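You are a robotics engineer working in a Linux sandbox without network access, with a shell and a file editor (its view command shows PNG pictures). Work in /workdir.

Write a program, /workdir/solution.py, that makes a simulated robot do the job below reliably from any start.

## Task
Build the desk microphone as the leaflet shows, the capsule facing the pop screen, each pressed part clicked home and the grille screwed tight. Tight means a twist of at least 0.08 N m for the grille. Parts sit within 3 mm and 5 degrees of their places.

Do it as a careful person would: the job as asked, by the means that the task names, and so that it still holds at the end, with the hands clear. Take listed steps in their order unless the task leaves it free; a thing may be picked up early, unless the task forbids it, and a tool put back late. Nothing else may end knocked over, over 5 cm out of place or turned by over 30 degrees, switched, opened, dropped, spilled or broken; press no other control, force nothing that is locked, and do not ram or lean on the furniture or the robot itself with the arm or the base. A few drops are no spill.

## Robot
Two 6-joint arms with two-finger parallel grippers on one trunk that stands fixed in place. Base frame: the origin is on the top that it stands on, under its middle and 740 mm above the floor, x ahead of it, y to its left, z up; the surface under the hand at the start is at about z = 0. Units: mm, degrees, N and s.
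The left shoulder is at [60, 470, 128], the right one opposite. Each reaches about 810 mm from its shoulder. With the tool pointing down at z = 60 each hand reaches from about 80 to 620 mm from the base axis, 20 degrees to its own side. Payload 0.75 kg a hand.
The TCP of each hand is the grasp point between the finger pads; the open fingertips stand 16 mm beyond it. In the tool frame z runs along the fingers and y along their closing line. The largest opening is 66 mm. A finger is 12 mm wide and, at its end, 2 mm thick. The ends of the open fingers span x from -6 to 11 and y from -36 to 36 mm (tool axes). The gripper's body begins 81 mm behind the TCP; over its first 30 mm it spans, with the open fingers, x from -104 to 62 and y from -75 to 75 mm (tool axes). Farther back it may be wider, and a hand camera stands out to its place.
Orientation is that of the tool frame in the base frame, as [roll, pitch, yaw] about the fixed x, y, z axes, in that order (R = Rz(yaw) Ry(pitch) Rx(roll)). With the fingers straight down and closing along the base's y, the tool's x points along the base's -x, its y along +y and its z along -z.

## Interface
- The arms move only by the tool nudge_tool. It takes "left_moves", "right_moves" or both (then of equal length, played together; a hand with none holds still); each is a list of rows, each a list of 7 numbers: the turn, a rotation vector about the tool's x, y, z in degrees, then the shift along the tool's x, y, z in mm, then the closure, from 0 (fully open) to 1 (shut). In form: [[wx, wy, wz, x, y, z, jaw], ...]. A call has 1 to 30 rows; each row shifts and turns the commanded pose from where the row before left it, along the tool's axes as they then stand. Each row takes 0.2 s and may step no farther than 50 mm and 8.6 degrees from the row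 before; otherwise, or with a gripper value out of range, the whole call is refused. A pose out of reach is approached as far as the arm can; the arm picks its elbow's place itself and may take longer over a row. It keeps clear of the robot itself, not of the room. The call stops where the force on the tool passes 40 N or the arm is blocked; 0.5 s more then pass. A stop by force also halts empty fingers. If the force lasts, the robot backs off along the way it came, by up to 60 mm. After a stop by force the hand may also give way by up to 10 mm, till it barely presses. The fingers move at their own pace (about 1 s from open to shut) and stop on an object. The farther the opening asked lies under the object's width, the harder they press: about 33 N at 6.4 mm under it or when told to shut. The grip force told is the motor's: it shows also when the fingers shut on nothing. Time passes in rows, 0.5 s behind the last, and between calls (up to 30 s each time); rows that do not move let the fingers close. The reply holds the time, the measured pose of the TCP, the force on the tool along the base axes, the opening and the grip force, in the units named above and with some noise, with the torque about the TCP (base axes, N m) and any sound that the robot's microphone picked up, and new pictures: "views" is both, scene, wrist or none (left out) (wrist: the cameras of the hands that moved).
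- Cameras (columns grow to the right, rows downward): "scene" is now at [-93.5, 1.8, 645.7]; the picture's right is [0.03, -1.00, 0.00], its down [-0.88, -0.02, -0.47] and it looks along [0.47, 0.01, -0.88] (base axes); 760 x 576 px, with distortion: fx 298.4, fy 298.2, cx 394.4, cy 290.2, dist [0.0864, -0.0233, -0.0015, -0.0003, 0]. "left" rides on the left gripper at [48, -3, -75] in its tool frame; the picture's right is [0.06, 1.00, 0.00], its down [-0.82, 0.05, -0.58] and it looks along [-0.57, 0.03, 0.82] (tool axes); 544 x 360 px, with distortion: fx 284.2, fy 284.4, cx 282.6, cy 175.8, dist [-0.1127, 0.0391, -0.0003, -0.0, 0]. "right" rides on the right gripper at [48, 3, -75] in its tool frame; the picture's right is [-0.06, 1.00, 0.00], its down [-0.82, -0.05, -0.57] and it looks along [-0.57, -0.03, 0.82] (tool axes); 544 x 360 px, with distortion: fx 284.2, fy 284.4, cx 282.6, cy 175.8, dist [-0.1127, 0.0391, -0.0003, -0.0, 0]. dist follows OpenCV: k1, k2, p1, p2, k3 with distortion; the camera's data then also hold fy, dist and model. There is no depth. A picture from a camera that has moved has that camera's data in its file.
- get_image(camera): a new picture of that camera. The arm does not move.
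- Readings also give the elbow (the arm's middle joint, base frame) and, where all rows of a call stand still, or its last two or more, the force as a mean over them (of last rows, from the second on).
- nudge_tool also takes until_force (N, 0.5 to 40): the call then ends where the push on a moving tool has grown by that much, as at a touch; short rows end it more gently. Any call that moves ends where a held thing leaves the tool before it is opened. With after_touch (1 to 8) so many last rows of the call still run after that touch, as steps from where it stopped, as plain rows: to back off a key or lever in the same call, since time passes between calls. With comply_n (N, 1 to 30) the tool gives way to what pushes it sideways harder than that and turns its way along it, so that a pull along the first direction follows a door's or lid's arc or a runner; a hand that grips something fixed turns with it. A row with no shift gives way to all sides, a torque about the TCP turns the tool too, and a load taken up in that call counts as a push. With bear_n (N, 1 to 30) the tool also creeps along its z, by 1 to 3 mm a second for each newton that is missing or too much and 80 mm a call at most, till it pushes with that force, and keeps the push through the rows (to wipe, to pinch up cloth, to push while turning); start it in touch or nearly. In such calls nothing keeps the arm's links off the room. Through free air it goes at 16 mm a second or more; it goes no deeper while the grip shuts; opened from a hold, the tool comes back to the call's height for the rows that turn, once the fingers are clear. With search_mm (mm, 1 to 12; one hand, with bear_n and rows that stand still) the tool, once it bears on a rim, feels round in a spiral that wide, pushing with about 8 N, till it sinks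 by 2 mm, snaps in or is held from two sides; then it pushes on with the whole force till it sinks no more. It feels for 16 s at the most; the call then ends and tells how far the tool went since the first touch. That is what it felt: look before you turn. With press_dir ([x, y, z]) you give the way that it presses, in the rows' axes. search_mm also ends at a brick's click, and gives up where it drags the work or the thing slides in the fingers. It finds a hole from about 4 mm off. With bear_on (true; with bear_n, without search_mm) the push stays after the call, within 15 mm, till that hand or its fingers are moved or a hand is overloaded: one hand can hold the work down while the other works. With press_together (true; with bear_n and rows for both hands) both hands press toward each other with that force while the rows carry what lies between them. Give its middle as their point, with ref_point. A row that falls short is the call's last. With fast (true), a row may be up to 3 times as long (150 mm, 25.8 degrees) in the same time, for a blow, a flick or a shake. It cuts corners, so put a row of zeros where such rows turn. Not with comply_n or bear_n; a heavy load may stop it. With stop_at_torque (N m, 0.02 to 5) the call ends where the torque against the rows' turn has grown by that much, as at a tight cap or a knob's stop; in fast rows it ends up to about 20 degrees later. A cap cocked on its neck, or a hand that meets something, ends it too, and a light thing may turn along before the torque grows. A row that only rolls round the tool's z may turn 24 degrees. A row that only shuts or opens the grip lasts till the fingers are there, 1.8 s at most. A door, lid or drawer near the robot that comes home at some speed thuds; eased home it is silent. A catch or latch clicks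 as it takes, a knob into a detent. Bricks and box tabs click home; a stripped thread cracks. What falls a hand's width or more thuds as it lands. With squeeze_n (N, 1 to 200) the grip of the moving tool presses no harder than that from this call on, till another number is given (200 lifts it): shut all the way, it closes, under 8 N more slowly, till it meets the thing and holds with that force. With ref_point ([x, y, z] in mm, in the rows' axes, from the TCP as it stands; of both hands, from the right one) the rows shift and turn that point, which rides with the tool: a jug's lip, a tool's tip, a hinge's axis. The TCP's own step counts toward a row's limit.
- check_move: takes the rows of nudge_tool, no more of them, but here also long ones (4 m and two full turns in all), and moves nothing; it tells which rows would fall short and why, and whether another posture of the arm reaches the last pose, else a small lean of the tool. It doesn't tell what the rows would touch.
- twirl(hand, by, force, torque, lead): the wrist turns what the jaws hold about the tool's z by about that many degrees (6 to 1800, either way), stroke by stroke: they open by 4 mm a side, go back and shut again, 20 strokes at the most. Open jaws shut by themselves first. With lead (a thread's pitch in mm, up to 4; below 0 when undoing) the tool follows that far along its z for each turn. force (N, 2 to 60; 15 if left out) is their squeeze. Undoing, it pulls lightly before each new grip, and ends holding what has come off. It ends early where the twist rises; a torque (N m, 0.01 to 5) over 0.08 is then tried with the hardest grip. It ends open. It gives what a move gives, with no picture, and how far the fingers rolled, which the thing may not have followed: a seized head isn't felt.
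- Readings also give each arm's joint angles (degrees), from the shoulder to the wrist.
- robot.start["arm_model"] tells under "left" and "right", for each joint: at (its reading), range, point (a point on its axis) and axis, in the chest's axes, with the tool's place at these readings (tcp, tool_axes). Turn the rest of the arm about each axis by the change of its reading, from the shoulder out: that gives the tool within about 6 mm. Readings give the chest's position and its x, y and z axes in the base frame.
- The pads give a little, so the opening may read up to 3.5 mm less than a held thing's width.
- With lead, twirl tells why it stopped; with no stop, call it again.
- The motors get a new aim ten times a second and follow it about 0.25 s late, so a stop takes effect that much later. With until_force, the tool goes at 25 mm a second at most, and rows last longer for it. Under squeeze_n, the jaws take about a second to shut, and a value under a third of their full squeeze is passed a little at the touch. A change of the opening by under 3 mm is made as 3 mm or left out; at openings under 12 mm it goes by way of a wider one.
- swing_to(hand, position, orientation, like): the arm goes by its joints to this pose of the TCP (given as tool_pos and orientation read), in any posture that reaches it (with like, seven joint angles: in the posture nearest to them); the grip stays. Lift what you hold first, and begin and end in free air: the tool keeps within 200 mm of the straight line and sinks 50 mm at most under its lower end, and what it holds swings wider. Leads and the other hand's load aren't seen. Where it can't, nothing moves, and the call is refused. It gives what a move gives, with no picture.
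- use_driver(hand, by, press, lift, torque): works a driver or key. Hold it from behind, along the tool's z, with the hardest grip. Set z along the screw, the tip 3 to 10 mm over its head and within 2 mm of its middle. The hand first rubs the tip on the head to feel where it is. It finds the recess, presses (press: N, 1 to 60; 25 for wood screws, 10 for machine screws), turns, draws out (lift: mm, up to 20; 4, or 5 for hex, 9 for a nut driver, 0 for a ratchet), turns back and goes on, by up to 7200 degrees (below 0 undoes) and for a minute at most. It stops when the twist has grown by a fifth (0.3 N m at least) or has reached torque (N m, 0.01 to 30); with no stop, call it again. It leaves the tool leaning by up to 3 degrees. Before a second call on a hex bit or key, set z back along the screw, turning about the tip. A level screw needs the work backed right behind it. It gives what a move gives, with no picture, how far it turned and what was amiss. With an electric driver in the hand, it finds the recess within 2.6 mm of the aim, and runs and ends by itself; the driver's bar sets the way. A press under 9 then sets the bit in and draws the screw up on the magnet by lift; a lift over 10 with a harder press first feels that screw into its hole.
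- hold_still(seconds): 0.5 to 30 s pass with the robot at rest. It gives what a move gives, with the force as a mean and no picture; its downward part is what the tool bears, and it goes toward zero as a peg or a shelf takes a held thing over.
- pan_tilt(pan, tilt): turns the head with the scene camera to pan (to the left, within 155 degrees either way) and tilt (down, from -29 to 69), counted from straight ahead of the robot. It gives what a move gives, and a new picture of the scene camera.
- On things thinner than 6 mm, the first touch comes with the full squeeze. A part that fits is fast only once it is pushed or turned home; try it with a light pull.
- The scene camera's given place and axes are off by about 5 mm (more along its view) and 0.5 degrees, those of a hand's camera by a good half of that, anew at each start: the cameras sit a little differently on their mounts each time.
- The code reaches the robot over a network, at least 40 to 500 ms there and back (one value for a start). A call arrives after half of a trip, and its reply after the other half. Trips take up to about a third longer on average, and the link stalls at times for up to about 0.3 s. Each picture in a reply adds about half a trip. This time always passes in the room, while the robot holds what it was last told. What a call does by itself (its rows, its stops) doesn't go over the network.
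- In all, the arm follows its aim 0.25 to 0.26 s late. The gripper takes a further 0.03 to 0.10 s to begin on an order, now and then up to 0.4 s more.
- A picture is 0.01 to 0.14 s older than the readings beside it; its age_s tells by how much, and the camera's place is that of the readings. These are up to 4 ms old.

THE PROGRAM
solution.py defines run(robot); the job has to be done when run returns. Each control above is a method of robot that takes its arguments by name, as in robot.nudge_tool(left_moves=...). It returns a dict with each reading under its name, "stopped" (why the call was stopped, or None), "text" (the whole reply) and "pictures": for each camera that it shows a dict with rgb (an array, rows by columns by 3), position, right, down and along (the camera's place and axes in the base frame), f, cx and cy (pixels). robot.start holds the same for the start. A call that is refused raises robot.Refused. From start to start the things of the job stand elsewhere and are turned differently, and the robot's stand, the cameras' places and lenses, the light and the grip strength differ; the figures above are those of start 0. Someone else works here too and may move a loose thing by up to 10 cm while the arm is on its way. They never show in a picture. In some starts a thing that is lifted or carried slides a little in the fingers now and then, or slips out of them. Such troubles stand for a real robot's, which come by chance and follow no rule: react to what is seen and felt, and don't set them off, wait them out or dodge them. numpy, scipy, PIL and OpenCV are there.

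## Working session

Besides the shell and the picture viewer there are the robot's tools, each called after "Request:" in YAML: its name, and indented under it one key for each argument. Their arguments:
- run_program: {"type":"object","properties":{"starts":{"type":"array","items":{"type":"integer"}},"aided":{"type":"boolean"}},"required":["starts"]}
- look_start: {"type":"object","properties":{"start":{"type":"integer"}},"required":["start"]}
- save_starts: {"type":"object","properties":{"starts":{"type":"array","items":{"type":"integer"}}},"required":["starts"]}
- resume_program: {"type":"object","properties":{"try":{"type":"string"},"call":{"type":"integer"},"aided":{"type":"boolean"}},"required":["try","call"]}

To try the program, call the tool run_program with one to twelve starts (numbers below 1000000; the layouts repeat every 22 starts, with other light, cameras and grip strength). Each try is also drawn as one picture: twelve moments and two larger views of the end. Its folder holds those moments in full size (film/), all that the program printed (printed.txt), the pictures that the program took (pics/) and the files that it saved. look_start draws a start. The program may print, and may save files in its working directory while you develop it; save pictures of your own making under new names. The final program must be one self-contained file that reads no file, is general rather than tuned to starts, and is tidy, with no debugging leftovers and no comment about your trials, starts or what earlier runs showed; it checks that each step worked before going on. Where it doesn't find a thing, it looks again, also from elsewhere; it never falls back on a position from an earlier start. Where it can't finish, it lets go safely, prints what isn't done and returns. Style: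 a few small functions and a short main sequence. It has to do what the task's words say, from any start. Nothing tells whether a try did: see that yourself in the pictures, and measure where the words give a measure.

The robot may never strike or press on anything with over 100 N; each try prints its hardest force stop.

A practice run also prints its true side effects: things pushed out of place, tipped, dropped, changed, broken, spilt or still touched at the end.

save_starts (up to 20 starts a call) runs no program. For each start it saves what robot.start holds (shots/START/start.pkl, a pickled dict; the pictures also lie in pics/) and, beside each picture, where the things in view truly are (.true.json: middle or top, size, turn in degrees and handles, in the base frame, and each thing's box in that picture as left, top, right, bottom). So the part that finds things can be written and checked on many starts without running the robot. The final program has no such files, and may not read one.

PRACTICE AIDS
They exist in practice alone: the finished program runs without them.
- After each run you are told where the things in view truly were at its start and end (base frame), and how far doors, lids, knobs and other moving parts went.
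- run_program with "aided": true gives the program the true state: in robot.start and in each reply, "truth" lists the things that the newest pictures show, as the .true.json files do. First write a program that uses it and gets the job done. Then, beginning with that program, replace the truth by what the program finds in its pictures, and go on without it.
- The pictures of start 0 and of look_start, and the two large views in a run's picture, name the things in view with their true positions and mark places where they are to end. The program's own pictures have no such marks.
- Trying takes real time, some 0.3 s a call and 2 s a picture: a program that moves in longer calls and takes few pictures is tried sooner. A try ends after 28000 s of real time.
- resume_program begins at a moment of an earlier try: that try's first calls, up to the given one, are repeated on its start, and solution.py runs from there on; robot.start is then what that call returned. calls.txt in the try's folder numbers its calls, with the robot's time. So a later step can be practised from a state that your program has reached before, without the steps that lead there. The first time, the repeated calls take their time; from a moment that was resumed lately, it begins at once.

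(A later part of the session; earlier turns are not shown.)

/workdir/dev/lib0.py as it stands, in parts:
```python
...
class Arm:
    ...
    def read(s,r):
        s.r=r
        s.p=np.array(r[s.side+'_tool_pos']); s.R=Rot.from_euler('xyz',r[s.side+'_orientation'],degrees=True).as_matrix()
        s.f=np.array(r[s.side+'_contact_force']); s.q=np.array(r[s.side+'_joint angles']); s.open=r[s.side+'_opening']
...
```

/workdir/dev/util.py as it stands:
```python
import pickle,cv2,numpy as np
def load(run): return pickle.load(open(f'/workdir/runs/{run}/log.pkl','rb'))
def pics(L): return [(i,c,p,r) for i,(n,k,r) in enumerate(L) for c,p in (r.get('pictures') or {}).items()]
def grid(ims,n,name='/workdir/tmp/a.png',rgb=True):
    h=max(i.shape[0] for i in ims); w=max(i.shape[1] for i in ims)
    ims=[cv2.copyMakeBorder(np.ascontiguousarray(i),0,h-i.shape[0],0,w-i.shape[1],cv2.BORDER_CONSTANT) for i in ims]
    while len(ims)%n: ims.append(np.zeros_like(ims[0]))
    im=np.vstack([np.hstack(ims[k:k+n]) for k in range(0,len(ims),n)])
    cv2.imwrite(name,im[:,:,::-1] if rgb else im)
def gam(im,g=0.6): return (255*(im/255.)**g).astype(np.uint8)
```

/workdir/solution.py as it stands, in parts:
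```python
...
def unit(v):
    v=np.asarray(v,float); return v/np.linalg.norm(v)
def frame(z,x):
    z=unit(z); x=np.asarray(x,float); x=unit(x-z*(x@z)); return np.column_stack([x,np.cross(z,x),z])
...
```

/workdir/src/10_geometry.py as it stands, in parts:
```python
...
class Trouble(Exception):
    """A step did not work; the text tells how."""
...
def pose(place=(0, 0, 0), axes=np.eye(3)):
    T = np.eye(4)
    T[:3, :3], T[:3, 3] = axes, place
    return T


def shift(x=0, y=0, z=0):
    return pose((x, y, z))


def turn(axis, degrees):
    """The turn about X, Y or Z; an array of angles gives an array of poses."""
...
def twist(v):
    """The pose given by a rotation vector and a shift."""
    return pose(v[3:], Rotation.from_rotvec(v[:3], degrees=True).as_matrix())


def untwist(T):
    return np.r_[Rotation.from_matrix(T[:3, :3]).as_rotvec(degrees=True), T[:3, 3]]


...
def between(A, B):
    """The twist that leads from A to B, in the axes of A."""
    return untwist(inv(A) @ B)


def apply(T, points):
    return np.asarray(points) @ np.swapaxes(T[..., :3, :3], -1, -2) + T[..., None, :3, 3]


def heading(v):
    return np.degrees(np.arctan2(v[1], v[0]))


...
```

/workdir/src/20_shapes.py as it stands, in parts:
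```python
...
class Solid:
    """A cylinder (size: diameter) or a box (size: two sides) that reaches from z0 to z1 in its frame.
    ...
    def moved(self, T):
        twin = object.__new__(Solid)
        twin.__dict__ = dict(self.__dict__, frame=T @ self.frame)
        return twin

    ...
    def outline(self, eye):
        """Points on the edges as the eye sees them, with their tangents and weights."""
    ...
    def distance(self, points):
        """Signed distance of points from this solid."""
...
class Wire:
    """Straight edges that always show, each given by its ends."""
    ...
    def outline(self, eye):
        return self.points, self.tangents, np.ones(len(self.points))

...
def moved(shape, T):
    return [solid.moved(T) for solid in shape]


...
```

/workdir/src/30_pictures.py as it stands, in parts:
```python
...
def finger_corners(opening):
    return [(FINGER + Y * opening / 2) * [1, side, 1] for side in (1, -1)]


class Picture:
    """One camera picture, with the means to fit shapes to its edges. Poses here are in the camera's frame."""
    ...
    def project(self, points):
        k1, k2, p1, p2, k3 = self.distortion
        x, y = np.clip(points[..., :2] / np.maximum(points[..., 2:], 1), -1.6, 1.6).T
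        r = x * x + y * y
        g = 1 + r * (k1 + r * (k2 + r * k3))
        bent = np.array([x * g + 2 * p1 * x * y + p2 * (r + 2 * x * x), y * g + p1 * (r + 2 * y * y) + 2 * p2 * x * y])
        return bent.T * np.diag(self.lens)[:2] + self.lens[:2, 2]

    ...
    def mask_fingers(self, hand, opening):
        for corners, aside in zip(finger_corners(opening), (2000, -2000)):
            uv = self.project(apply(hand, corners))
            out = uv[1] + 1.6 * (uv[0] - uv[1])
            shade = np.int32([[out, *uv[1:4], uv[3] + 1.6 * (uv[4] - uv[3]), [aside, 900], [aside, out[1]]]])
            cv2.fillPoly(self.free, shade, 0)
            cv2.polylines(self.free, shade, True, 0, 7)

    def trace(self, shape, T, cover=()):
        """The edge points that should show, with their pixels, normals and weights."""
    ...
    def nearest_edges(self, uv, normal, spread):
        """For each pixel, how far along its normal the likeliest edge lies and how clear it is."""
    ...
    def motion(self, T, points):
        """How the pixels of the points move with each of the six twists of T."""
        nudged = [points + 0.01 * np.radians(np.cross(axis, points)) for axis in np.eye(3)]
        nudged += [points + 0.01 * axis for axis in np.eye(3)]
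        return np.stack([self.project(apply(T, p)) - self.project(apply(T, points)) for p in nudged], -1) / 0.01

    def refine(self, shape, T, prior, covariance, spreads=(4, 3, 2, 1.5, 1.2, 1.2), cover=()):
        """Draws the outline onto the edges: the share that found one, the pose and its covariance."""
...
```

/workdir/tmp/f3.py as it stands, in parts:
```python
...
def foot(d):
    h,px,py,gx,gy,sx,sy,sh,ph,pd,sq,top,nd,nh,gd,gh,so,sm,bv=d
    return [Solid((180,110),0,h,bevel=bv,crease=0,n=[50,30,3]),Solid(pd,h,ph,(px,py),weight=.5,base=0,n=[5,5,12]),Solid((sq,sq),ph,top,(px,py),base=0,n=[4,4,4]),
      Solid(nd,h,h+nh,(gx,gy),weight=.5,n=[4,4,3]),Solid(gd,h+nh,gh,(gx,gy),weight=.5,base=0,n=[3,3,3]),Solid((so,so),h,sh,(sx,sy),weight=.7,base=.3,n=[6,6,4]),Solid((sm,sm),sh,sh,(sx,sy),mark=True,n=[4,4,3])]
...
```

```bash
cd /workdir && cat > dev/dims.py <<'E'
import sys; sys.path.insert(0,'/workdir/dev')
from util import *
import glob
for f in sorted(glob.glob('/workdir/src/[123]0*.py')): exec(open(f).read())
np.set_printoptions(precision=2, suppress=True, linewidth=200)
from draw import *
def bundle(make,d,views,fixed=(),its=6,sig=(5,5,10,20,20,20),prior=None):
    """views: list of [pic,T] or [pic,T,cov,prior]"""
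    d=np.array(d,float); free=[k for k in range(len(d)) if k not in fixed]
    for it in range(its):
        A=np.eye(len(free))*.3; b=np.zeros(len(free)); Q=[]
        sh=make(*d); alt=[make(*(d+1e-3*np.eye(len(d))[k])) for k in free]
        for v in views:
            pic=v[0]; C=v[2] if len(v)>2 else np.diag(np.array(sig,float)**2); P=v[3] if len(v)>3 else v[1]
            q,T,_=pic.refine(sh,v[1],P,C,(4,3,2,1.5,1.2) if it in (0,2) else (2,1.5,1.2)); v[1]=T; Q.append(q)
            p,uv,n,w0=pic.trace(sh,T)
            if len(p)<10 or q<.3: continue
            off,st=pic.nearest_edges(uv,n,1.5 if it>1 else 3); w=w0*st/(1+(off/(1.5 if it>1 else 3))**2)**2
            J=np.einsum('ni,nij->nj',n,pic.motion(T,p)); D=[]
            from scipy.spatial import cKDTree
            for a in alt:
                p2=outline(a,inv(T)[:3,3])[0]; dist,k=cKDTree(p2).query(p)
                D.append(np.where(dist<.005,((pic.project(apply(T,p2[k]))-uv)*n).sum(1)/1e-3,0))
            D=np.array(D).T; Hi=inv(J.T*w@J+4*inv(C)); r=off-J@Hi@(J.T*w@off-4*inv(C)@between(P,T)); D2=D-J@Hi@(J.T*w@D)
            A+=D.T*w@D2; b+=D.T*w@r
        d[free]+=np.linalg.solve(A,b)
    print(d,'+-',2*np.sqrt(np.diag(inv(A))),'q',np.array(Q))
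    return d
E
cat > dev/draw.py <<'E'
import cv2, numpy as np
def draw(pic, items, scale=2, pad=25, g=0.6, size=None, flip=True):
    im = (255 * (pic.rgb / 255.) ** g).astype(np.uint8)
    im = np.where(pic.free[..., None] > 0, im, im * [1, .8, .8]).astype(np.uint8)
    U=[pic.trace(*it)[1] for it in items]; A=np.concatenate(U+[np.zeros((0,2))]); H,W=im.shape[:2]
    if pad is None or len(A)<3: lo,hi=np.array([0,0]),np.array([W,H])
    else:
        c=(A.min(0)+A.max(0))/2; h=max((A.max(0)-A.min(0)).max()/2+pad,30)
        lo=np.maximum(c-h,0).astype(int); hi=np.minimum(c+h,[W,H]).astype(int)
    im=im[lo[1]:hi[1],lo[0]:hi[0]]
    if size: scale=size/max(im.shape[:2])
    im = cv2.resize(im, None, fx=scale, fy=scale, interpolation=cv2.INTER_CUBIC)
    for k, uv in enumerate(U):
        for a in (uv-lo + .5) * scale - .5:
            cv2.circle(im, tuple(int(x) for x in np.round(a * 16)), 14, [(0, 255, 0), (255, 0, 255), (255, 255, 0), (0, 255, 255)][k % 4], -1, cv2.LINE_AA, 4)
    return np.ascontiguousarray(im[::-1,::-1]) if flip else im
E
cat > tmp/d1.py <<'E'
exec(open('/workdir/dev/dims.py').read())
import json
L=load('006_start2'); P=pics(L)[3:]
tr={t['name']:t for t in json.load(open(glob.glob('shots/2/pics/*scene.true.json')[0]))['things']}
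def tp(n): t=tr[n]; return shift(*t['centre'][:2])@turn(Z,t['yaw'])
print({k:(v['centre'],v['yaw']) for k,v in tr.items()})
LY=turn(Y,90)
M={'stem tube':(0,lambda D,h,b:[Solid(D,0,h,bore=b)],[22,29,13],[0]),
'rubber damper':(2,lambda D,h,b:[Solid(D,0,h,bore=b)],[38,12,12.6],[0]),
'brass band':(4,lambda D,h,b:[Solid(D,0,h,bore=b)],[53,10,43.5],[0]),
'body sleeve':(6,lambda D,h,b:[Solid(D,0,h,bore=b)],[50,63,43.5],[0]),
'bottom cup':(8,lambda D,h,f,b,bv,sx,sy:[Solid(D,0,f),Solid(b,f,h,bevel=bv,base=.3),Solid((sx,sy),h,h)],[50,26,8,43,1.5,4,28],[0,1]),
'gain knob':(12,lambda D,h,b:[Solid(D,0,h,crease=0),Solid(b,h,h)],[22.6,17,17.5],[0]),
'capsule deck':(14,lambda D,h,f0,f,b,bv,sx,sy:[Solid(D,f0,f),Solid(b,f,h,bevel=bv,base=.3),Solid((sx,sy),h,h)],[50,24,6,15,42,1.5,5,14],[0,1]),
}
ims=[]
for n,(k,mk,d,fx) in M.items():
    V=[]
    for i,c,p,r in P[k:k+2]:
        pic=Picture(p); T=inv(pic.camera)@tp(n); tool=pose(r[c+'_tool_pos'],Rotation.from_euler('xyz',r[c+'_orientation'],degrees=True).as_matrix())
        pic.mask_fingers(inv(pic.camera)@tool,66)
        q,T,C=pic.fit(mk(*d),T,np.diag(np.array([3,3,8,15,15,8.])**2)); V.append([pic,T])
    print(n,end=' '); d=bundle(mk,d,V,fx)
    ims+=[draw(v[0],[(mk(*d),v[1])],size=330,pad=10) for v in V]
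grid(ims,5)
E
python3 tmp/d1.py
```

```text
{'microphone foot': ([223.0, -43.0, 37.0], -64.0), 'stem tube': ([130.0, 208.0, 15.0], -135.0), 'rubber damper': ([66.0, 215.0, 6.0], 34.0), 'brass band': ([148.0, 142.0, 5.0], 110.0), 'body sleeve': ([240.0, 150.0, 32.0], 99.0), 'gain knob': ([91.0, -71.0, 9.0], 125.0), 'bottom cup': ([83.0, 338.0, 13.0], 100.0), 'circuit board': ([191.0, -277.0, 37.0], -59.0), 'capsule deck': ([77.0, -172.0, 12.0], 61.0), 'capsule': ([202.0, -203.0, 6.0], 142.0), 'grille': ([420.0, -271.0, 25.0], 66.0), 'pop screen': ([245.0, -368.0, 109.0], -59.0), 'microphone leaflet': ([510.0, 9.0, 133.0], -91.0), 'parts rack': ([219.0, -325.0, 10.0], -59.0)}
stem tube [22.   29.79 12.67] +- [1.66 0.27] q [0.53 0.63]
rubber damper [38.   12.34 12.6 ] +- [0.73 0.21] q [0.81 0.73]
brass band [53.   10.26 44.41] +- [0.61 0.24] q [0.72 0.69]
body sleeve [50.   62.54 43.82] +- [1.42 0.22] q [0.78 0.76]
bottom cup [50.   26.    3.14 41.55  1.87  3.41 27.4 ] +- [2.37 0.73 1.25 0.3  0.77] q [0.49 0.5 ]
gain knob [22.6  16.93 18.28] +- [0.92 0.36] q [0.82 0.75]
capsule deck [50.   24.    7.39 16.73 41.38  0.38  4.22 13.46] +- [0.66 0.41 0.41 0.8  0.41 0.72] q [0.65 0.69]
```

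View /workdir/tmp/a.png

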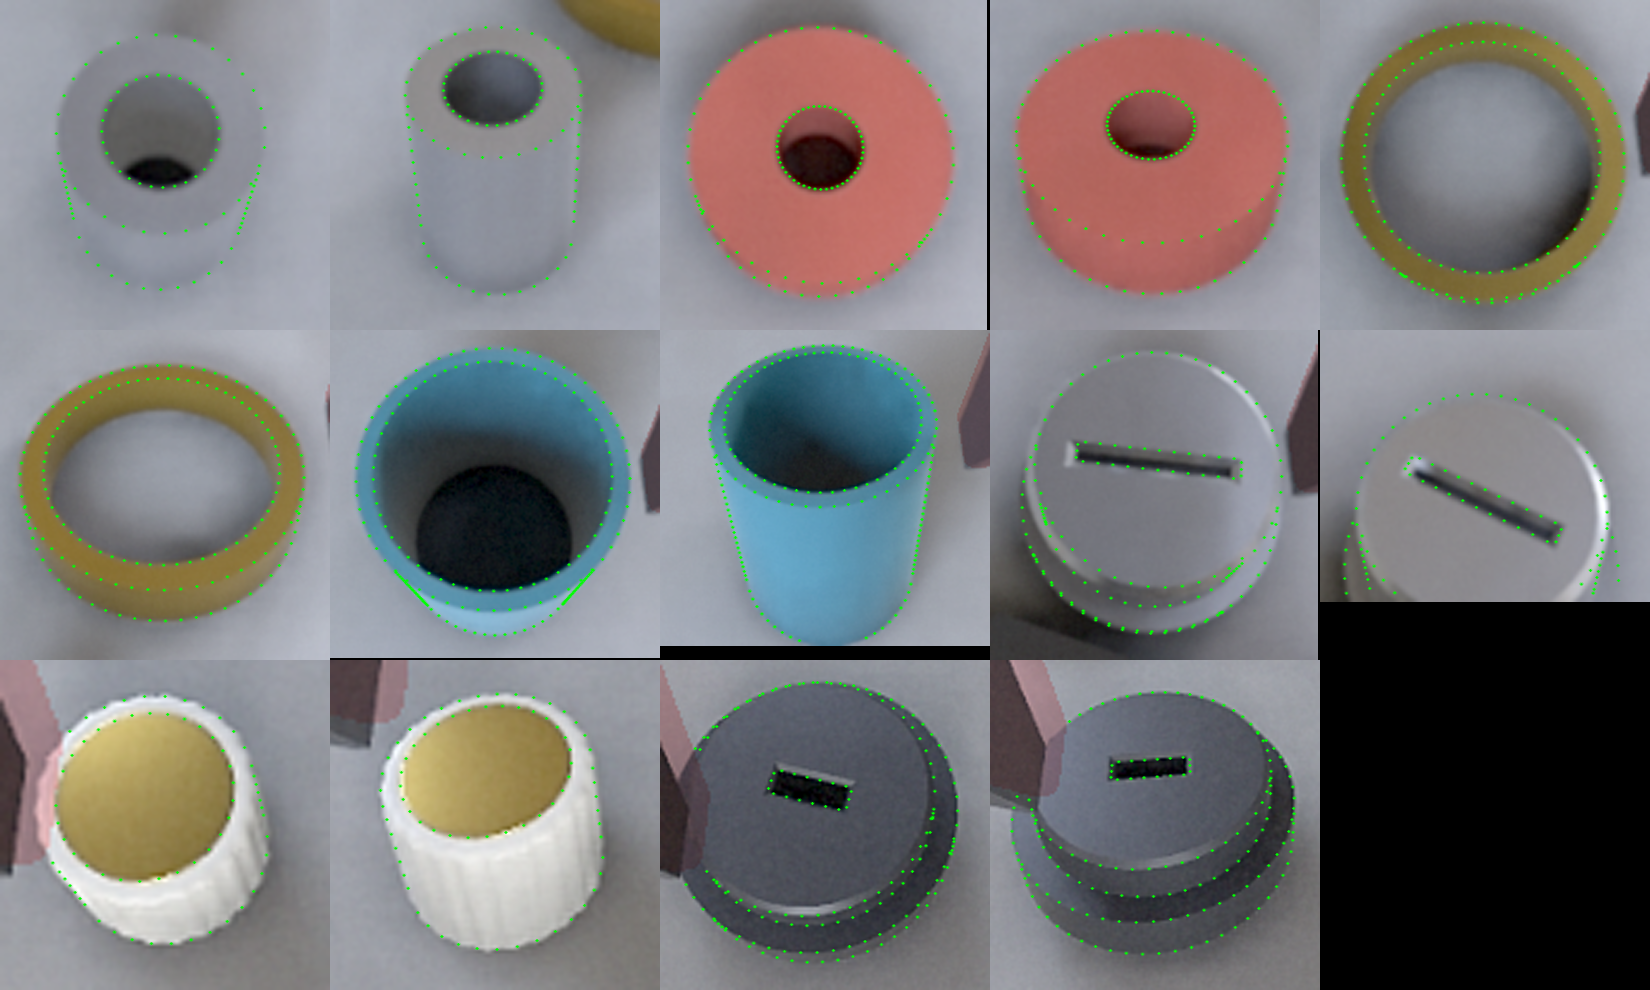

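```bash
cd /workdir/src && cat > 40_parts.py <<'E'
# ---------------------------------------------------------------- the things of the job

PAD = np.array([3.0, 0, 9])  # the middle of the finger pads in the tool frame
ANY_TURN = np.arange(0, 360, 15)
HALF_TURN = np.array([0, 180])
ON_SIDE = turn(Y, 90)


def pinches(lowest, width, azimuths=(0,), tilts=(0, 15, -15, 30, -30), extra=0):
    """Grasps across a part's axis whose fingertips stay above lowest: (tool pose, width, cost)."""
    return [(shift(z=lowest + 7 * np.cos(np.radians(t)) + 6.5 * abs(np.sin(np.radians(t))))
             @ turn(Z, a) @ turn(Y, 180 + t) @ shift(*-PAD), width, extra + (t / 20) ** 2)
            for a in azimuths for t in tilts]


def chamfered(size, z0, z1, chamfer, frame=np.eye(4)):
    return [Solid(size, z0, z1 - chamfer, frame, base=0.3), Solid(np.subtract(size, 2 * chamfer), z1, z1, frame)]


def slot(size, z, chamfer):
    return [Solid(np.add(size, 2 * chamfer), z, z, weight=1.5), Solid(size, z - 0.3, z - 0.3, weight=1.5)]


class Thing:
    """Something on the bench. Its frame has z up, as it stands in the finished microphone.

    rest is its pose as it lies at its spot, seat its pose on the foot, turns the turns about z that leave it
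    the same, depth how far it slides onto its seat, above how much higher than that it has to start,
    and push the force that sends it home.
    """

    def __init__(self, name, shape, rest=np.eye(4), turns=ANY_TURN, seat=None, grasps=(), depth=0, above=0, push=0):
        self.name, self.shape, self.rest, self.turns = name, shape, rest, turns
        self.seat, self.grasps, self.depth, self.above, self.push = seat, grasps, depth, above, push
        self.spot = None

    def pose(self):
        x, y, yaw = self.spot.value
        return shift(x, y) @ turn(Z, yaw) @ self.rest

    def middle(self):
        return np.mean([solid.frame[:3, 3] for solid in self.shape], 0)


POST, SHAFT, SOCKET = shift(35, 0), shift(-12, -32.2), shift(-60, 0)


def make_foot():
    return Thing('foot', [
        Solid((180, 110), 3, 19.3, bevel=4.9, crease=0), Solid(12.2, 19.3, 59.8, POST, weight=0.5, base=0),
        Solid((8.5, 8.5), 59.8, 73.5, POST, base=0), Solid(11, 19.3, 20.6, SHAFT, weight=0.5),
        Solid(5.9, 20.6, 28.4, SHAFT, weight=0.5, base=0), Solid((18.3, 18.3), 19.3, 33.4, SOCKET, weight=0.7, base=0.3),
        Solid((8.2, 8.2), 33.4, 33.4, SOCKET)], turns=np.array([0]))


def make_parts():
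    """The parts in the order of the leaflet."""
    sides = range(0, 180, 15)
    return [
        Thing('gain knob', [Solid(22.6, 0, 17, crease=0), Solid(18.3, 17, 17)],
              seat=SHAFT @ shift(z=21), grasps=pinches(3, 23), depth=8, push=25),
        Thing('stem tube', [Solid(22, 0, 29.4, bore=12.7)],
              seat=POST @ shift(z=19.3), grasps=pinches(10, 22), depth=41, above=14, push=8),
        Thing('rubber damper', [Solid(38, 0, 12.2, bore=12.6)],
              seat=POST @ shift(z=48.7), grasps=pinches(1.5, 38), depth=11, above=14, push=15),
        Thing('bottom cup', [Solid(50, 0, 8), *chamfered(43, 8, 26, 1.5), *slot((2.2, 26.6), 26, 1)], turns=HALF_TURN,
              seat=POST @ shift(z=61), grasps=pinches(10, 43, sides), depth=13, push=25),
        Thing('circuit board', [Solid((1.6, 26), 0, 62, bevel=0.2), Solid((12, 19), 36, 50)], shift(z=6), HALF_TURN,
              seat=POST @ shift(z=77), grasps=pinches(38, 12, (90,)), depth=10, push=25),
        Thing('brass band', [Solid(53, 0, 10.2, bore=44.2)],
              seat=POST @ shift(z=69), grasps=pinches(1.5, 53), depth=18, above=52, push=8),
        Thing('body sleeve', [Solid(50, 0, 63, bore=43.8)],
              seat=POST @ shift(z=79), grasps=pinches(38, 50), depth=8, above=52, push=25),
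        Thing('capsule deck', [Solid(43, 0, 7.4, weight=0.3), Solid(50, 7.4, 16.7), *chamfered(42, 16.7, 24, 1),
                               *slot((4.2, 13.4), 24, 0.8)], turns=HALF_TURN,
              seat=POST @ shift(z=134.6), grasps=pinches(8.5, 50, sides), depth=7.4, push=25),
        Thing('capsule', [Solid(32, -6, 6, shift(z=29) @ ON_SIDE), Solid((10, 20), 8, 14), Solid((4, 12), 0, 8)],
              shift(-22.5, 0, 6) @ ON_SIDE, HALF_TURN, seat=POST @ shift(z=150.6), depth=8, push=25),
        Thing('grille', [Solid(50, 0, 14), Solid(48, -10, 65, bevel=15, crease=0, base=0)],
              shift(-32.5, 0, 25) @ ON_SIDE, seat=POST @ shift(z=151.3), depth=7, above=40),
        Thing('pop screen', [Solid((8, 8), 0, 14), Solid((14, 14), 14, 40), Solid(5, 40, 113),
                             Solid(93, -3, 3, shift(z=159.5) @ ON_SIDE)], shift(z=6), HALF_TURN,
              seat=SOCKET @ shift(z=19.4), depth=14, push=25)]


def make_rack():
    return Thing('rack', [Solid((150, 60), 0, 20)], turns=HALF_TURN)


def make_leaflet():
    return Thing('leaflet', [Solid((420, 8), 0, 297, shift(0, -96) @ turn(X, -27))], turns=np.array([0]))


E
cat > 50_belief.py <<'E'
# ---------------------------------------------------------------- what is known, and how well

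class Belief:
    """One Kalman filter over the errors of the arms and the spots of the things."""

    NOISE = np.diag(np.array([0.15, 0.15, 0.1, 0.25, 0.25, 0.3]) ** 2)

    def __init__(self):
        self.mean, self.covariance = np.zeros(0), np.zeros((0, 0))

    def unknown(self, value, sigma):
        index = len(self.mean) + np.arange(len(sigma))
        self.mean = np.r_[self.mean, value]
        self.covariance = np.pad(self.covariance, (0, len(sigma)))
        self.covariance[index, index] = np.square(sigma)
        return Unknown(self, index)

    def predict(self, model, unknowns):
        """The pose that model() gives, how it depends on the unknowns, and its covariance."""
        T, J = model(), np.zeros((6, len(self.mean)))
        for k in np.concatenate([u.index for u in unknowns]):
            self.mean[k] += 0.01
            J[:, k] = between(T, model()) / 0.01
            self.mean[k] -= 0.01
        return T, J, J @ self.covariance @ J.T + self.NOISE

    def learn(self, model, unknowns, seen, covariance):
        """Takes in that the predicted pose, sharpened by a picture, has become seen."""
        before = self.mean.copy()
        for _ in range(3):
            T, J, S = self.predict(model, unknowns)
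            gain = self.covariance @ J.T @ inv(S)
            self.mean = before + gain @ (between(T, seen) + J @ (self.mean - before))
        self.covariance = self.covariance - gain @ (S - covariance) @ gain.T


class Unknown:
    def __init__(self, belief, index):
        self.belief, self.index = belief, index

    @property
    def value(self):
        return self.belief.mean[self.index]

    @property
    def sigma(self):
        return np.sqrt(self.belief.covariance[self.index, self.index])

    def loosen(self, sigma):
        self.belief.covariance[self.index, self.index] += np.square(sigma)


E
cat > 60_arm.py <<'E'
# ---------------------------------------------------------------- an arm

UPPER_ARM, FOREARM, HAND = np.array([59.6, 0, 300]), 300, 199.8
LOWEST, HIGHEST = np.array([-165, -98, 22, -168, 12, -168]), np.array([165, 66, 172, 168, 122, 168])
PARKED = np.array([0, -14, 90, 0, 104, 0.0])
PLAY = np.array([0.16, 0.9, 0.35, 0.08, 0.25, 0.2])  # how far friction keeps a moving joint behind its command
STIFFNESS = np.array([300, 300, 300, 60, 120, 60])  # N m per radian
WIDEST = 66
MOUNTS = {'left': [-28.07, -26.48, 83.6, 48, -3, -75], 'right': [-26.9, -28.55, 90.16, 48, 3, -75]}
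FINGER_BALLS = np.array([[1.5, 1, 15, 1], [7.5, 1, 15, 1], [4, 2.5, 9, 4], [3, 4.5, 0, 7], [2, 9, -18, 11],
                         [0, 14, -42, 17], [0, 17, -66, 20]])
HAND_BALLS = np.array([[0, -55, -100, 24], [0, -20, -102, 26], [0, 20, -102, 26], [0, 55, -100, 24],
                       [46, -9, -90, 17], [46, 9, -90, 17], [-48, 0, -112, 24], [-78, 0, -116, 26],
                       [-102, 0, -120, 26], [0, 0, -135, 36], [0, 0, -170, 33], [0, 0, -200, 33]])


class Arm:
    """Moves one arm by its joints. Poses are true ones: the readings corrected by the calibration."""

    def __init__(self, robot, side, belief):
        self.robot, self.side, self.sign = robot, side, {'left': -1, 'right': 1}[side]
        self.shoulder = np.array([60, -470 * self.sign, 128.0])
        self.offsets = belief.unknown(np.zeros(6), [2, 2, 2.5, 4, 4, 4])
        self.flange = belief.unknown([0, 0, 0, -1, 0, -1], [0.3, 0.3, 0.3, 0.7, 0.5, 0.7])
        self.mount = twist(np.array(MOUNTS[side]))
        self.jaw, self.slack, self.load, self.held = 0.0, np.zeros(6), None, None
        self.read(robot.start)

    # kinematics

    def links(self, joints):
        """The frames of the forearm and of the tool."""
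        q1, q2, q3, q4, q5, q6 = np.moveaxis(joints * [self.sign, 1, 1, self.sign, 1, self.sign], -1, 0)
        forearm = pose(self.shoulder) @ turn(Z, q1) @ turn(Y, q2) @ pose(UPPER_ARM) @ turn(Y, q3)
        return forearm, forearm @ shift(z=FOREARM) @ turn(Z, q4) @ turn(Y, q5) @ turn(Z, q6) @ shift(z=HAND)

    def angles(self, T):
        """The inverse of links, with the elbow up and the wrist bent down."""
        x, y, z = np.moveaxis(T[..., :3, 3] - HAND * T[..., :3, 2] - self.shoulder, -1, 0)
        upper, far, crank = np.linalg.norm(UPPER_ARM), np.sqrt(x * x + y * y + z * z), heading(UPPER_ARM[::-2])
        elbow = np.arccos(np.clip((far ** 2 - upper ** 2 - FOREARM ** 2) / (2 * upper * FOREARM), -1, 1))
        q1, q3 = heading((x, y)), np.degrees(elbow) + crank
        q2 = heading((z, np.hypot(x, y))) - heading((upper + FOREARM * np.cos(elbow), FOREARM * np.sin(elbow))) - crank
        M = np.moveaxis(turn(Y, -q2 - q3) @ turn(Z, -q1) @ T, (-2, -1), (0, 1))
        q4, q5, q6 = heading(M[:, 2]), np.degrees(np.arccos(M[2, 2].clip(-1, 1))), heading((-M[2, 0], M[2, 1]))
        return np.stack([self.sign * q1, q2, q3, self.sign * q4, q5, self.sign * q6], -1)

    def tool(self, joints=None):
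        return self.links((self.joints if joints is None else joints) + self.offsets.value)[1] @ twist(self.flange.value)

    def camera(self):
        return self.tool() @ self.mount

    def solve(self, T):
        return self.angles(T @ inv(twist(self.flange.value))) - self.offsets.value

    def strain(self, joints):
        """A cost that grows toward the joints' limits and is infinite beyond them."""
        room = np.minimum(joints - LOWEST, HIGHEST - joints)
        room[..., 2] = np.minimum(room[..., 2], room[..., 2] + self.offsets.value[2])
        cost = (np.maximum(1 - room / 20, 0) ** 2).sum(-1) * 3 + (joints[..., 3] / 70) ** 2 + (joints[..., 5] / 200) ** 2
        return np.where(room.min(-1) > 0, cost, np.inf)

    def balls(self, joints, opening, load=np.zeros((0, 3))):
        """Centres and radii of balls that fill the arm and cover the points of its load."""
        fingers = FINGER_BALLS + [0, opening / 2, 0, 0]
        hand = np.vstack([fingers, fingers * [1, -1, 1, 1], HAND_BALLS, np.c_[load, np.zeros(len(load))]])
        forearm = apply(self.links(joints + self.offsets.value)[0], np.outer(np.arange(0, FOREARM, 43), Z))
        return np.concatenate([apply(self.tool(joints), hand[:, :3]), forearm], -2), np.r_[hand[:, 3], [35] * 7]

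    def lever(self, point):
        """How a point that rides with the tool moves with each joint, in mm per degree."""
        here = apply(self.tool(), [point])
        return (apply(self.tool(self.joints + 0.01 * np.eye(6)), [point]) - here)[:, 0].T / 0.01

    # readings and moves

    def read(self, reply):
        axes = Rotation.from_euler('xyz', reply[self.side + '_orientation'], degrees=True).as_matrix()
        self.joints = self.angles(pose(reply[self.side + '_tool_pos'], axes))
        self.force = np.array(reply[self.side + '_contact_force'])
        self.opening, self.reply = reply[self.side + '_opening'], reply
        return reply

    def picture(self, reply=None):
        picture = Picture(self.read(reply or self.robot.get_image(camera=self.side))['pictures'][self.side])
        picture.mask_fingers(inv(self.mount), self.opening)
        return picture

    def find_mount(self):
        """Places the camera by the edges of the fingers in its picture."""
        picture = Picture(self.robot.start['pictures'][self.side])
        edges = [Wire([(c[k], c[k + 1]) for c in finger_corners(self.opening) for k in (0, 2, 3)])]
        prior, covariance = inv(self.mount), np.diag(np.array([0.3, 0.3, 0.3, 4, 4, 4]) ** 2)
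        fits = [picture.refine(edges, prior @ shift(*v), prior, covariance, (8, 5, 3, 2, 1.5))
                for v in itertools.product((-4, 0, 4), (-3, 0, 3), (-4, 0, 4))]
        self.mount = inv(max(fits, key=lambda f: f[0])[1])

    def rows(self, commands):
        poses = self.links(np.array(commands))[1]
        return [[*between(a, b).tolist(), self.jaw] for a, b in zip(poses, poses[1:])]

    def command(self, commands, **options):
        """Plays joint commands; tells whether they ran to their end."""
        last = self.joints + self.slack
        for k in range(0, len(commands), 30):
            batch, before = [last, *commands[k:k + 30]], self.joints
            self.read(self.robot.nudge_tool(**{self.side + '_moves': self.rows(batch)}, **options))
            last = batch[-1]
            if self.reply['stopped'] or 'out of reach' in self.reply['text']:
                self.slack = np.zeros(6)
                return False
            self.slack = last - self.joints
        return True

    def follow(self, path, **options):
        """Goes through free air along a path of joint angles, leading each joint by its play."""
        steps = np.diff([self.joints, *path], axis=0)
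        leads, lead = [], self.slack.clip(-PLAY, PLAY)
        for step in steps:
            lead = np.where(abs(step) > 0.03, PLAY * np.sign(step), lead)
            leads.append(lead)
        before = self.joints
        done = self.command([self.joints + leads[0], *(np.array(path) + leads)], **options)
        if not done:
            raise Trouble(f'the {self.side} arm was stopped: {self.reply["stopped"] or "out of reach"}')
        ran = (abs(self.joints - before) > 0.3) & (abs(steps[-1]) > 0.1)
        self.slack = np.where(ran, lead, self.slack.clip(-PLAY, PLAY))

    def pace(self, a, b, step=36):
        """The joint angles on the way from a to b, a row apart."""
        tools = self.links(np.linspace(a, b, 9))[1]
        longest = 8 * np.max([abs(np.linalg.norm(between(A, B).reshape(2, 3), axis=1)) for A, B in zip(tools, tools[1:])], 0)
        return np.linspace(a, b, int(max(longest[0] / 6.5, longest[1] / step)) + 2)[1:]

    def line(self, target, step=12, **options):
        """Moves the tool in a straight line."""
        start = self.tool()
        way = between(start, target)
        count = int(max(np.linalg.norm(way[:3]) / 4, np.linalg.norm(way[3:]) / step)) + 1
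        path = self.solve(np.array([start @ twist(way * (k + 1) / count) for k in range(count)]))
        if np.isinf(self.strain(path[-1].clip(LOWEST + 1, HIGHEST - 1))) or abs(path - path.clip(LOWEST, HIGHEST)).max() > 5:
            raise Trouble(f'the {self.side} arm does not reach far enough')
        self.follow(path, **options)

    def settle(self, target, point=PAD, tolerance=0.5, tries=6):
        """Corrects until a point that rides with the tool is where the target pose has it."""
        for _ in range(tries):
            miss = apply(target, [point])[0] - apply(self.tool(), [point])[0]
            if np.linalg.norm(miss * [1, 1, 0.4]) < tolerance and np.linalg.norm(between(self.tool(), target)[:3]) < 0.8:
                return
            self.follow([self.solve(target)])

    def grip(self, opening, **options):
        self.jaw = float(np.clip(1 - opening / WIDEST, 0, 1))
        self.read(self.robot.nudge_tool(**{self.side + '_moves': [[0] * 6 + [self.jaw]]}, **options))


E
cat > 70_bench.py <<'E'
# ---------------------------------------------------------------- the bench

POLE = [Solid(124, 0, 25), Solid(64, 0, 700, turn(Y, -9))]
BASE = [Solid(200, 0, 25), Solid(130, 25, 160)]


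class Bench:
    """The two arms and all that stands between them."""

    def __init__(self, robot):
        self.robot, self.belief = robot, Belief()
        self.arms = [Arm(robot, side, self.belief) for side in ('left', 'right')]
        self.foot, self.rack, self.leaflet, self.parts = make_foot(), make_rack(), make_leaflet(), make_parts()
        self.standing = []

    def put(self, thing, spot, sigma):
        """Notes that a thing stands at x, y, yaw."""
        thing.spot = self.belief.unknown(spot, sigma)
        if thing not in self.standing:
            self.standing.append(thing)

    def other(self, arm):
        return self.arms[arm is self.arms[0]]

    def solids(self, skip=()):
        return [solid for thing in self.standing if thing not in skip
                for solid in moved(thing.shape, thing.pose()) if not solid.mark]

    # keeping clear

    def clearance(self, arm, joints, opening, load=np.zeros((0, 3)), skip=()):
        """The smallest gap between the arm and anything but the table top, for each of the postures."""
        centres, radii = arm.balls(joints, opening, load)
        gap = np.where(radii > 8, centres[..., 2], np.inf)
        fixed = POLE + [solid for a in self.arms for solid in moved(BASE, shift(*a.shoulder[:2]))]
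        for solid in fixed + self.solids(skip):
            gap = np.minimum(gap, solid.distance(centres))
        return (gap - radii).min(-1)

    def apart(self, arm, joints, opening, load=np.zeros((0, 3))):
        """The smallest gap between the arm in these postures and the other one as it stands."""
        other = self.other(arm)
        (a, ra), (b, rb) = arm.balls(joints, opening, load), other.balls(other.joints, other.opening)
        return (np.linalg.norm(a[..., None, :] - b, axis=-1) - ra[:, None] - rb).min((-1, -2))

    def route(self, arm, goal, margin=25):
        """A path of joint angles to the goal that keeps clear, by way of raised postures where needed."""
        load = load_points(arm.load, arm.held)

        def gaps(path):
            floor = arm.balls(path, arm.opening, load)[0][..., 2].min(-1)
            return np.min([self.clearance(arm, path, arm.opening, load), self.apart(arm, path, arm.opening, load), floor], 0)

        ends = np.array([arm.joints, goal])
        tight, checked = np.minimum(gaps(ends) - 1.5, margin), {}

        def free(a, b):
            key = a.tobytes() + b.tobytes()
            if key not in checked:
                path = np.linspace(a, b, int(abs(b - a).max() / 1.5) + 2)
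                away = np.linalg.norm(arm.tool(path)[:, None, :3, 3] - arm.tool(ends)[:, :3, 3], axis=-1)
                checked[key] = (gaps(path) >= np.minimum((tight + 0.15 * away).min(1), margin)).all()
            return checked[key]

        raises = [np.array([0, a, b, 0, -a - b, 0]) for a in (0, -5, -12, -22, -36, -50) for b in (0, -10, -25, 15, 35)]
        vias = [[(end + step).clip(LOWEST, HIGHEST) if step.any() else end for step in raises] for end in ends]
        ways = [np.array([ends[0], a, b, goal]) for a, b in itertools.product(*vias)]
        for way in sorted(ways, key=lambda w: np.linalg.norm(np.diff(w, axis=0), axis=1).sum()):
            if free(*way[:2]) and free(*way[2:]) and free(*way[1:3]):
                return np.vstack([arm.pace(a, b) for a, b in zip(way, way[1:]) if (a != b).any()])
        if margin > 8:
            return self.route(arm, goal, margin / 2)
        raise Trouble(f'the {arm.side} arm finds no clear way')

    def park(self, arm):
        if abs(arm.joints - PARKED)[:3].max() > 15:
            arm.follow(self.route(arm, PARKED))

    def go(self, arm, target, margin=25):
        self.park(self.other(arm))
        arm.follow(self.route(arm, arm.solve(target), margin))

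    # looking

    def look(self, arm, thing, picture=None, needed=0.45):
        """Fits a standing thing in the hand's picture and learns from it; gives its pose, or None."""
        picture = picture or arm.picture()
        arm.offsets.loosen([0.03] * 6)
        unknowns = [arm.offsets, arm.flange, thing.spot]

        def model():
            return inv(arm.camera()) @ thing.pose()

        cover = moved(self.solids([thing]), inv(arm.camera()))
        cover += moved(arm.load.shape, inv(arm.mount) @ arm.held) if arm.load else []
        prior, _, covariance = self.belief.predict(model, unknowns)
        quality, seen, covariance = picture.fit(thing.shape, prior, covariance, cover)
        if quality < needed:
            return None
        self.belief.learn(model, unknowns, seen, covariance)
        return arm.camera() @ seen

    def viewpoints(self, arm, point, distance, slopes=(65, 80), margin=30):
        """Clear tool poses whose camera sees the point past the fingertips, the easiest first, with their costs."""
        sight = unit([-0.2, 0, 1]) * distance + arm.mount[:3, 3]
        poses = np.array([pose(point) @ turn(Z, a) @ turn(Y, 180 + 78.7 - slope) @ pose(-sight)
                          for a in ANY_TURN for slope in slopes])
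        joints = arm.solve(poses)
        cost = arm.strain(joints) + abs(joints - arm.joints).max(-1) / 60
        cost += np.where(self.clearance(arm, joints, arm.opening) < margin, np.inf, 0)
        return [(cost[k], poses[k]) for k in np.argsort(cost) if np.isfinite(cost[k])]


def load_points(part, held):
    """Points on a held part, in the tool frame."""
    if part is None:
        return np.zeros((0, 3))
    return apply(held, np.vstack([apply(s.frame, s.edges[0][::8]) for s in part.shape if not s.mark]))


E
cd /workdir && cat > dev/harness.py <<'E'


# ================================================================ development harness
import pickle, os, sys, time, traceback
sys.path.insert(0, '/workdir/dev')
from draw import draw
np.set_printoptions(precision=2, suppress=True, linewidth=220)
TRUE = {'foot': 'microphone foot', 'rack': 'parts rack', 'leaflet': 'microphone leaflet'}
class Rec:
    def __init__(s, robot):
        s._r = robot; s.start = robot.start; s.Refused = robot.Refused; s.n = 0; s.t = robot.start['time']; s.truth = {}; s.note(robot.start); s.log = []; s.last=robot.start
    def note(s, r):
        for t in r.get('truth') or []: s.truth[t['name']] = t
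    def __getattr__(s, n):
        if n.startswith('__'): raise AttributeError(n)
        f = getattr(s._r, n)
        def g(**k):
            r = f(**k); s.n += 1; s.t = r.get('time', s.t); s.note(r); s.last=r
            s.log.append((n, k, {a: b for a, b in r.items() if a != 'pictures'}))
            for key in ('sound', 'sounds', 'heard'):
                if r.get(key): say('   SOUND', r[key])
            return r
        return g
REC = None; FITS = []
LOGF = None
def say(*a):
    global LOGF
    LOGF = LOGF or open('dev.txt', 'w')
    print(f'[{REC.n} {REC.t:.0f}]' if REC else '', *a, file=LOGF, flush=True)
_fit = Picture.fit
def fit(self, shape, prior, covariance, cover=(), **k):
    t = time.process_time(); out = _fit(self, shape, prior, covariance, cover, **k)
    fr = sys._getframe(1); th = fr.f_locals.get('thing') or fr.f_locals.get('part'); name = getattr(th, 'name', '?')
    say(f'  fit{len(FITS)} {fr.f_code.co_name} {name} q={out[0]:.2f} d', between(prior, out[1]), 'prior', np.sqrt(np.diag(covariance)).round(1), f'{time.process_time()-t:.1f}s')
    im = draw(self, [(shape, out[1], cover)], size=400, pad=20)
    cv2.putText(im, f'{len(FITS)} {name} {out[0]:.2f}', (4, 16), 0, .55, (255, 255, 0), 1, cv2.LINE_AA)
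    os.makedirs('fits', exist_ok=True); cv2.imwrite(f'fits/{len(FITS):03d}.jpg', im[..., ::-1])
    FITS.append(dict(name=name, fn=fr.f_code.co_name, png=cv2.imencode('.png', self.rgb)[1], free=np.packbits(self.free), lens=self.lens, dist=self.distortion, camera=self.camera,
                     prior=prior, cov=covariance, out=out, cover=[(c.round,c.half,c.frame,c.bore,c.mark) for c in cover], n=REC.n))
    return out
Picture.fit = fit
def true_spot(thing):
    t = REC.truth[TRUE.get(thing.name, thing.name)]
    return np.array([*t['centre'][:2], t['yaw']])
def true_survey(bench, err=3):
    rng = np.random.default_rng(1)
    for th in [bench.foot, bench.rack, bench.leaflet, *bench.parts]:
        if TRUE.get(th.name, th.name) in REC.truth:
            bench.put(th, true_spot(th) + rng.normal(0, err, 3) * [1, 1, .5], [6, 6, 3 if len(th.turns) < 3 or th.name == 'grille' else 0.01])
def wrap(main):
    def run(robot):
        global REC
        REC = Rec(robot)
        try: main(REC)
        except Exception: say(traceback.format_exc()); print(traceback.format_exc()[-600:])
        pickle.dump(FITS, open('fits.pkl', 'wb')); pickle.dump(REC.log, open('calls.pkl', 'wb'))
        print('calls', REC.n, 'time', REC.t, 'cpu', round(time.process_time()))
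    return run
E
cat > dev/build.sh <<'E'
#!/bin/bash
# build.sh [test file]: solution.py = sources + harness + test
cd /workdir; cat src/*.py > solution.py
if [ -n "$1" ]; then cat dev/harness.py "$1" >> solution.py; fi
python3 -m py_compile solution.py && wc -l solution.py
E
chmod +x dev/build.sh
cat > dev/t1.py <<'E'
def main(robot):
    b = Bench(robot); true_survey(b)
    for arm in b.arms:
        arm.find_mount(); say(arm.side, 'mount', untwist(arm.mount))
    for arm in b.arms:
        seen = []
        for k in range(3):
            views = b.viewpoints(arm, apply(b.foot.pose(), [[0, 0, 20]])[0], (300, 240, 240)[k], (55, 70, 85), 45)
            cost, T = min(views, key=lambda v: v[0] + sum(4 * max(0, 1 - np.linalg.norm(between(S, v[1])[:3]) / 80) for S in seen))
            seen.append(T); b.go(arm, T, 45); say('miss', between(T, arm.tool()), arm.joints)
            b.look(arm, b.foot); say(arm.offsets.value, arm.offsets.sigma, b.foot.spot.value - true_spot(b.foot))
        for p in [*b.parts, b.rack]:
            c = apply(p.pose(), [p.middle()])[0]
            if (c[1] > 0) != (arm.side == 'left'): continue
            seen = []
            for k in range(1 if len(p.turns) > 2 and p.name != 'grille' else 4):
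                views = b.viewpoints(arm, c, 260 if p.name in ('pop screen', 'rack') else 150, (40, 55, 70) if k else (70,), 20)
                if not views: say('no view', p.name); continue
                cost, T = min(views, key=lambda v: v[0] + sum(8 * max(0, 1 - np.linalg.norm(between(S, v[1])[:3]) / 80) for S in seen))
                seen.append(T); b.go(arm, T); say('miss', between(T, arm.tool()), arm.joints)
                ok = b.look(arm, p, needed=0.45 if p in b.parts[:3] + b.parts[5:7] else 2); FITS[-1]['world'] = arm.camera(); FITS[-1]['true'] = true_spot(p)
                say(p.name, p.spot.value - true_spot(p), arm.offsets.value)
run = wrap(main)
E
dev/build.sh dev/t1.py
```

```text
850 solution.py
```

```bash
cd /workdir && cat > dev/mock.py <<'E'
import sys,os,pickle,glob,json,numpy as np
from scipy.spatial.transform import Rotation as R
class Mock:
    class Refused(Exception): pass
    def __init__(s,n):
        s.start=pickle.load(open(f'/workdir/shots/{n}/start.pkl','rb'))
        s.start['truth']=json.load(open(glob.glob(f'/workdir/shots/{n}/pics/*scene.true.json')[0]))['things']
        s.r=dict(s.start); s.r['stopped']=None; s.r['text']=''
    def nudge_tool(s,left_moves=None,right_moves=None,**k):
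        for side,rows in (('left',left_moves),('right',right_moves)):
            if not rows: continue
            assert len(rows)<=30
            p=np.array(s.r[side+'_tool_pos'],float); A=R.from_euler('xyz',s.r[side+'_orientation'],degrees=True)
            for r in rows:
                assert np.linalg.norm(r[:3])<=8.6 and np.linalg.norm(r[3:6])<=50,r
                p=p+A.apply(r[3:6]); A=A*R.from_rotvec(r[:3],degrees=True)
            s.r[side+'_tool_pos']=list(p); s.r[side+'_orientation']=list(A.as_euler('xyz',degrees=True)); s.r[side+'_opening']=66*(1-r[6]); s.r['time']+=.2*len(rows)+.7
        return dict(s.r)
    def get_image(s,camera): return dict(s.r)
if __name__=='__main__':
    os.makedirs('/workdir/tmp/mock',exist_ok=True); os.chdir('/workdir/tmp/mock')
    g={}; exec(compile(open('/workdir/solution.py').read(),'/workdir/solution.py','exec'),g); g['run'](Mock(int(sys.argv[1])))
E
time python3 dev/mock.py 5; grep -v "^.\{4,9\}   fit" tmp/mock/dev.txt | cut -c1-170 | head -40; grep "fit" tmp/mock/dev.txt | head -5
```

```text
calls 84 time 168.49999999999997 cpu 26
[0 0] left mount [-28.14 -26.41  83.55  48.43  -1.24 -76.45]
[0 0] right mount [-26.81 -28.42  90.1   46.69   2.45 -68.27]
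[2 6] miss [-0.17  0.24  0.38 -2.27 -2.34  5.44] [83.63 16.49 67.97 -2.59 90.05 23.13]
[3 6] [0. 0. 0. 0. 0. 0.] [2.  2.  2.5 4.  4.  4. ] [1.04 2.46 0.5 ]
[4 10] miss [-0.25  0.38 -0.78 -2.77  2.57 -0.71] [63.62 28.2  65.21 23.54 91.73 79.  ]
[5 10] [0. 0. 0. 0. 0. 0.] [2.  2.  2.5 4.  4.  4. ] [1.04 2.46 0.5 ]
[6 16] miss [-0.33  0.37  0.52 -2.04 -2.06  0.37] [ 86.19  36.59  45.89  -7.23 103.17 -50.66]
[7 16] [0. 0. 0. 0. 0. 0.] [2.  2.  2.5 4.  4.  4. ] [1.04 2.46 0.5 ]
[8 19] miss [ 0.63 -1.5  -0.63  1.28  0.36 -5.51] [ 64.91  -1.4  122.13   1.34  66.39   4.98]
[9 19] rubber damper [ 1.8   0.12 -0.44] [0. 0. 0. 0. 0. 0.]
[10 24] miss [-1.49  0.01 -0.18 -0.55 -1.81  9.02] [27.78 23.05 87.76  8.22 73.38 70.2 ]
[11 24] bottom cup [-2.35 -0.77  0.01] [0. 0. 0. 0. 0. 0.]
[12 27] miss [ 0.97  1.25 -0.12  2.9   0.28 -8.52] [ 25.72   1.   121.39  21.29  38.   131.45]
[13 27] bottom cup [-2.35 -0.77  0.01] [0. 0. 0. 0. 0. 0.]
[15 38] miss [  0.47  -1.33   1.64 -10.02  -0.28   7.2 ] [ 55.3    6.06 128.51 -56.9   36.98 -81.72]
[16 38] bottom cup [-2.35 -0.77  0.01] [0. 0. 0. 0. 0. 0.]
[18 48] miss [-0.21  0.94 -0.66 -5.01 -0.24  7.12] [24.   39.09 65.2  15.11 95.27 38.4 ]
[19 48] bottom cup [-2.35 -0.77  0.01] [0. 0. 0. 0. 0. 0.]
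[20 52] miss [ 0.46 -0.39 -0.23  0.56 -2.42  1.11] [56.16 33.97 70.63  8.41 73.49 99.16]
[21 52] brass band [-8.13 -5.67 -0.26] [0. 0. 0. 0. 0. 0.]
[22 55] miss [-0.28  0.2  -0.16 -0.32  1.91  1.15] [45.73 16.64 93.76  8.99 72.3  72.94]
[23 55] body sleeve [-1.27  0.64  0.33] [0. 0. 0. 0. 0. 0.]
[25 62] miss [-0.51  0.14 -0.26 -2.9  -4.9   6.59] [ 76.1   11.53  73.79   3.42  89.54 -29.06]
[26 62] [0. 0. 0. 0. 0. 0.] [2.  2.  2.5 4.  4.  4. ] [1.04 2.46 0.5 ]
[27 65] miss [ 0.27  0.37  0.72 -0.66 -3.58  0.55] [ 75.08  28.95  57.35   6.32 100.26  46.55]
[28 65] [0. 0. 0. 0. 0. 0.] [2.  2.  2.5 4.  4.  4. ] [1.04 2.46 0.5 ]
[29 69] miss [ -1.44   0.67  -0.14   0.98  -0.82 -10.2 ] [ 62.62   6.32  94.3   23.96  71.69 101.71]
[30 69] [0. 0. 0. 0. 0. 0.] [2.  2.  2.5 4.  4.  4. ] [1.04 2.46 0.5 ]
[31 72] miss [ 1.63  0.31 -0.25 -1.65 -0.21 10.53] [ 29.82  12.31 104.35   7.42  69.48  56.47]
[32 72] gain knob [0.88 0.09 0.82] [0. 0. 0. 0. 0. 0.]
[33 74] miss [-0.64 -0.13  0.06  2.47  4.23 -2.86] [ 43.18  12.72 100.36   9.35  66.82  84.61]
[34 74] stem tube [-2.21 -0.49 -0.72] [0. 0. 0. 0. 0. 0.]
[35 76] miss [ -1.01  -0.79  -0.28   2.34  -1.43 -10.03] [ 40.04  -0.59 110.67   7.35  73.77  52.54]
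[36 76] circuit board [-0.83  3.88  1.51] [0. 0. 0. 0. 0. 0.]
[37 80] miss [-0.35  1.02 -0.42 -6.41 -0.1   5.52] [ 56.11  20.58  90.17  -7.46  92.86 -18.05]
[38 80] circuit board [-0.83  3.88  1.51] [0. 0. 0. 0. 0. 0.]
[39 84] miss [ 1.17  0.11  0.73  3.29  0.83 -4.91] [ 84.62  -3.15 129.   -42.38  67.18 -58.41]
[40 84] circuit board [-0.83  3.88  1.51] [0. 0. 0. 0. 0. 0.]
[41 87] miss [ 0.35  0.91  0.52  3.72 -1.48 -3.54] [  56.24  -12.09  124.69   -7.     60.1  -135.16]
[42 87] circuit board [-0.83  3.88  1.51] [0. 0. 0. 0. 0. 0.]
[3 6]   fit0 look foot q=0.16 d [ 0.62 -7.65 -0.38 62.53  0.96  8.84] prior [ 4.   5.1  5.4 35.5 35.1 23.1] 0.7s
[5 10]   fit1 look foot q=0.15 d [  7.58 -10.78  -5.41  63.27  44.98   5.85] prior [ 4.2  5.   5.4 30.8 31.1 22.7] 0.7s
[7 16]   fit2 look foot q=0.19 d [ -3.42  12.24  -2.8  -70.24 -35.89 -26.43] prior [ 4.   5.1  5.4 31.  31.2 20.9] 0.7s
[9 19]   fit3 look rubber damper q=0.20 d [ 1.63  0.26  0.66 -2.   12.34 -4.37] prior [ 3.5  5.1  4.9 27.9 21.5 13.3] 0.3s
[11 24]   fit4 look bottom cup q=0.15 d [ -0.81  -4.04  -0.94  23.81 -11.43 -23.53] prior [ 4.2  4.8  5.6 26.4 24.9 19.2] 0.6s
real	0m27.826s
user	0m25.588s
sys	0m0.543s
```

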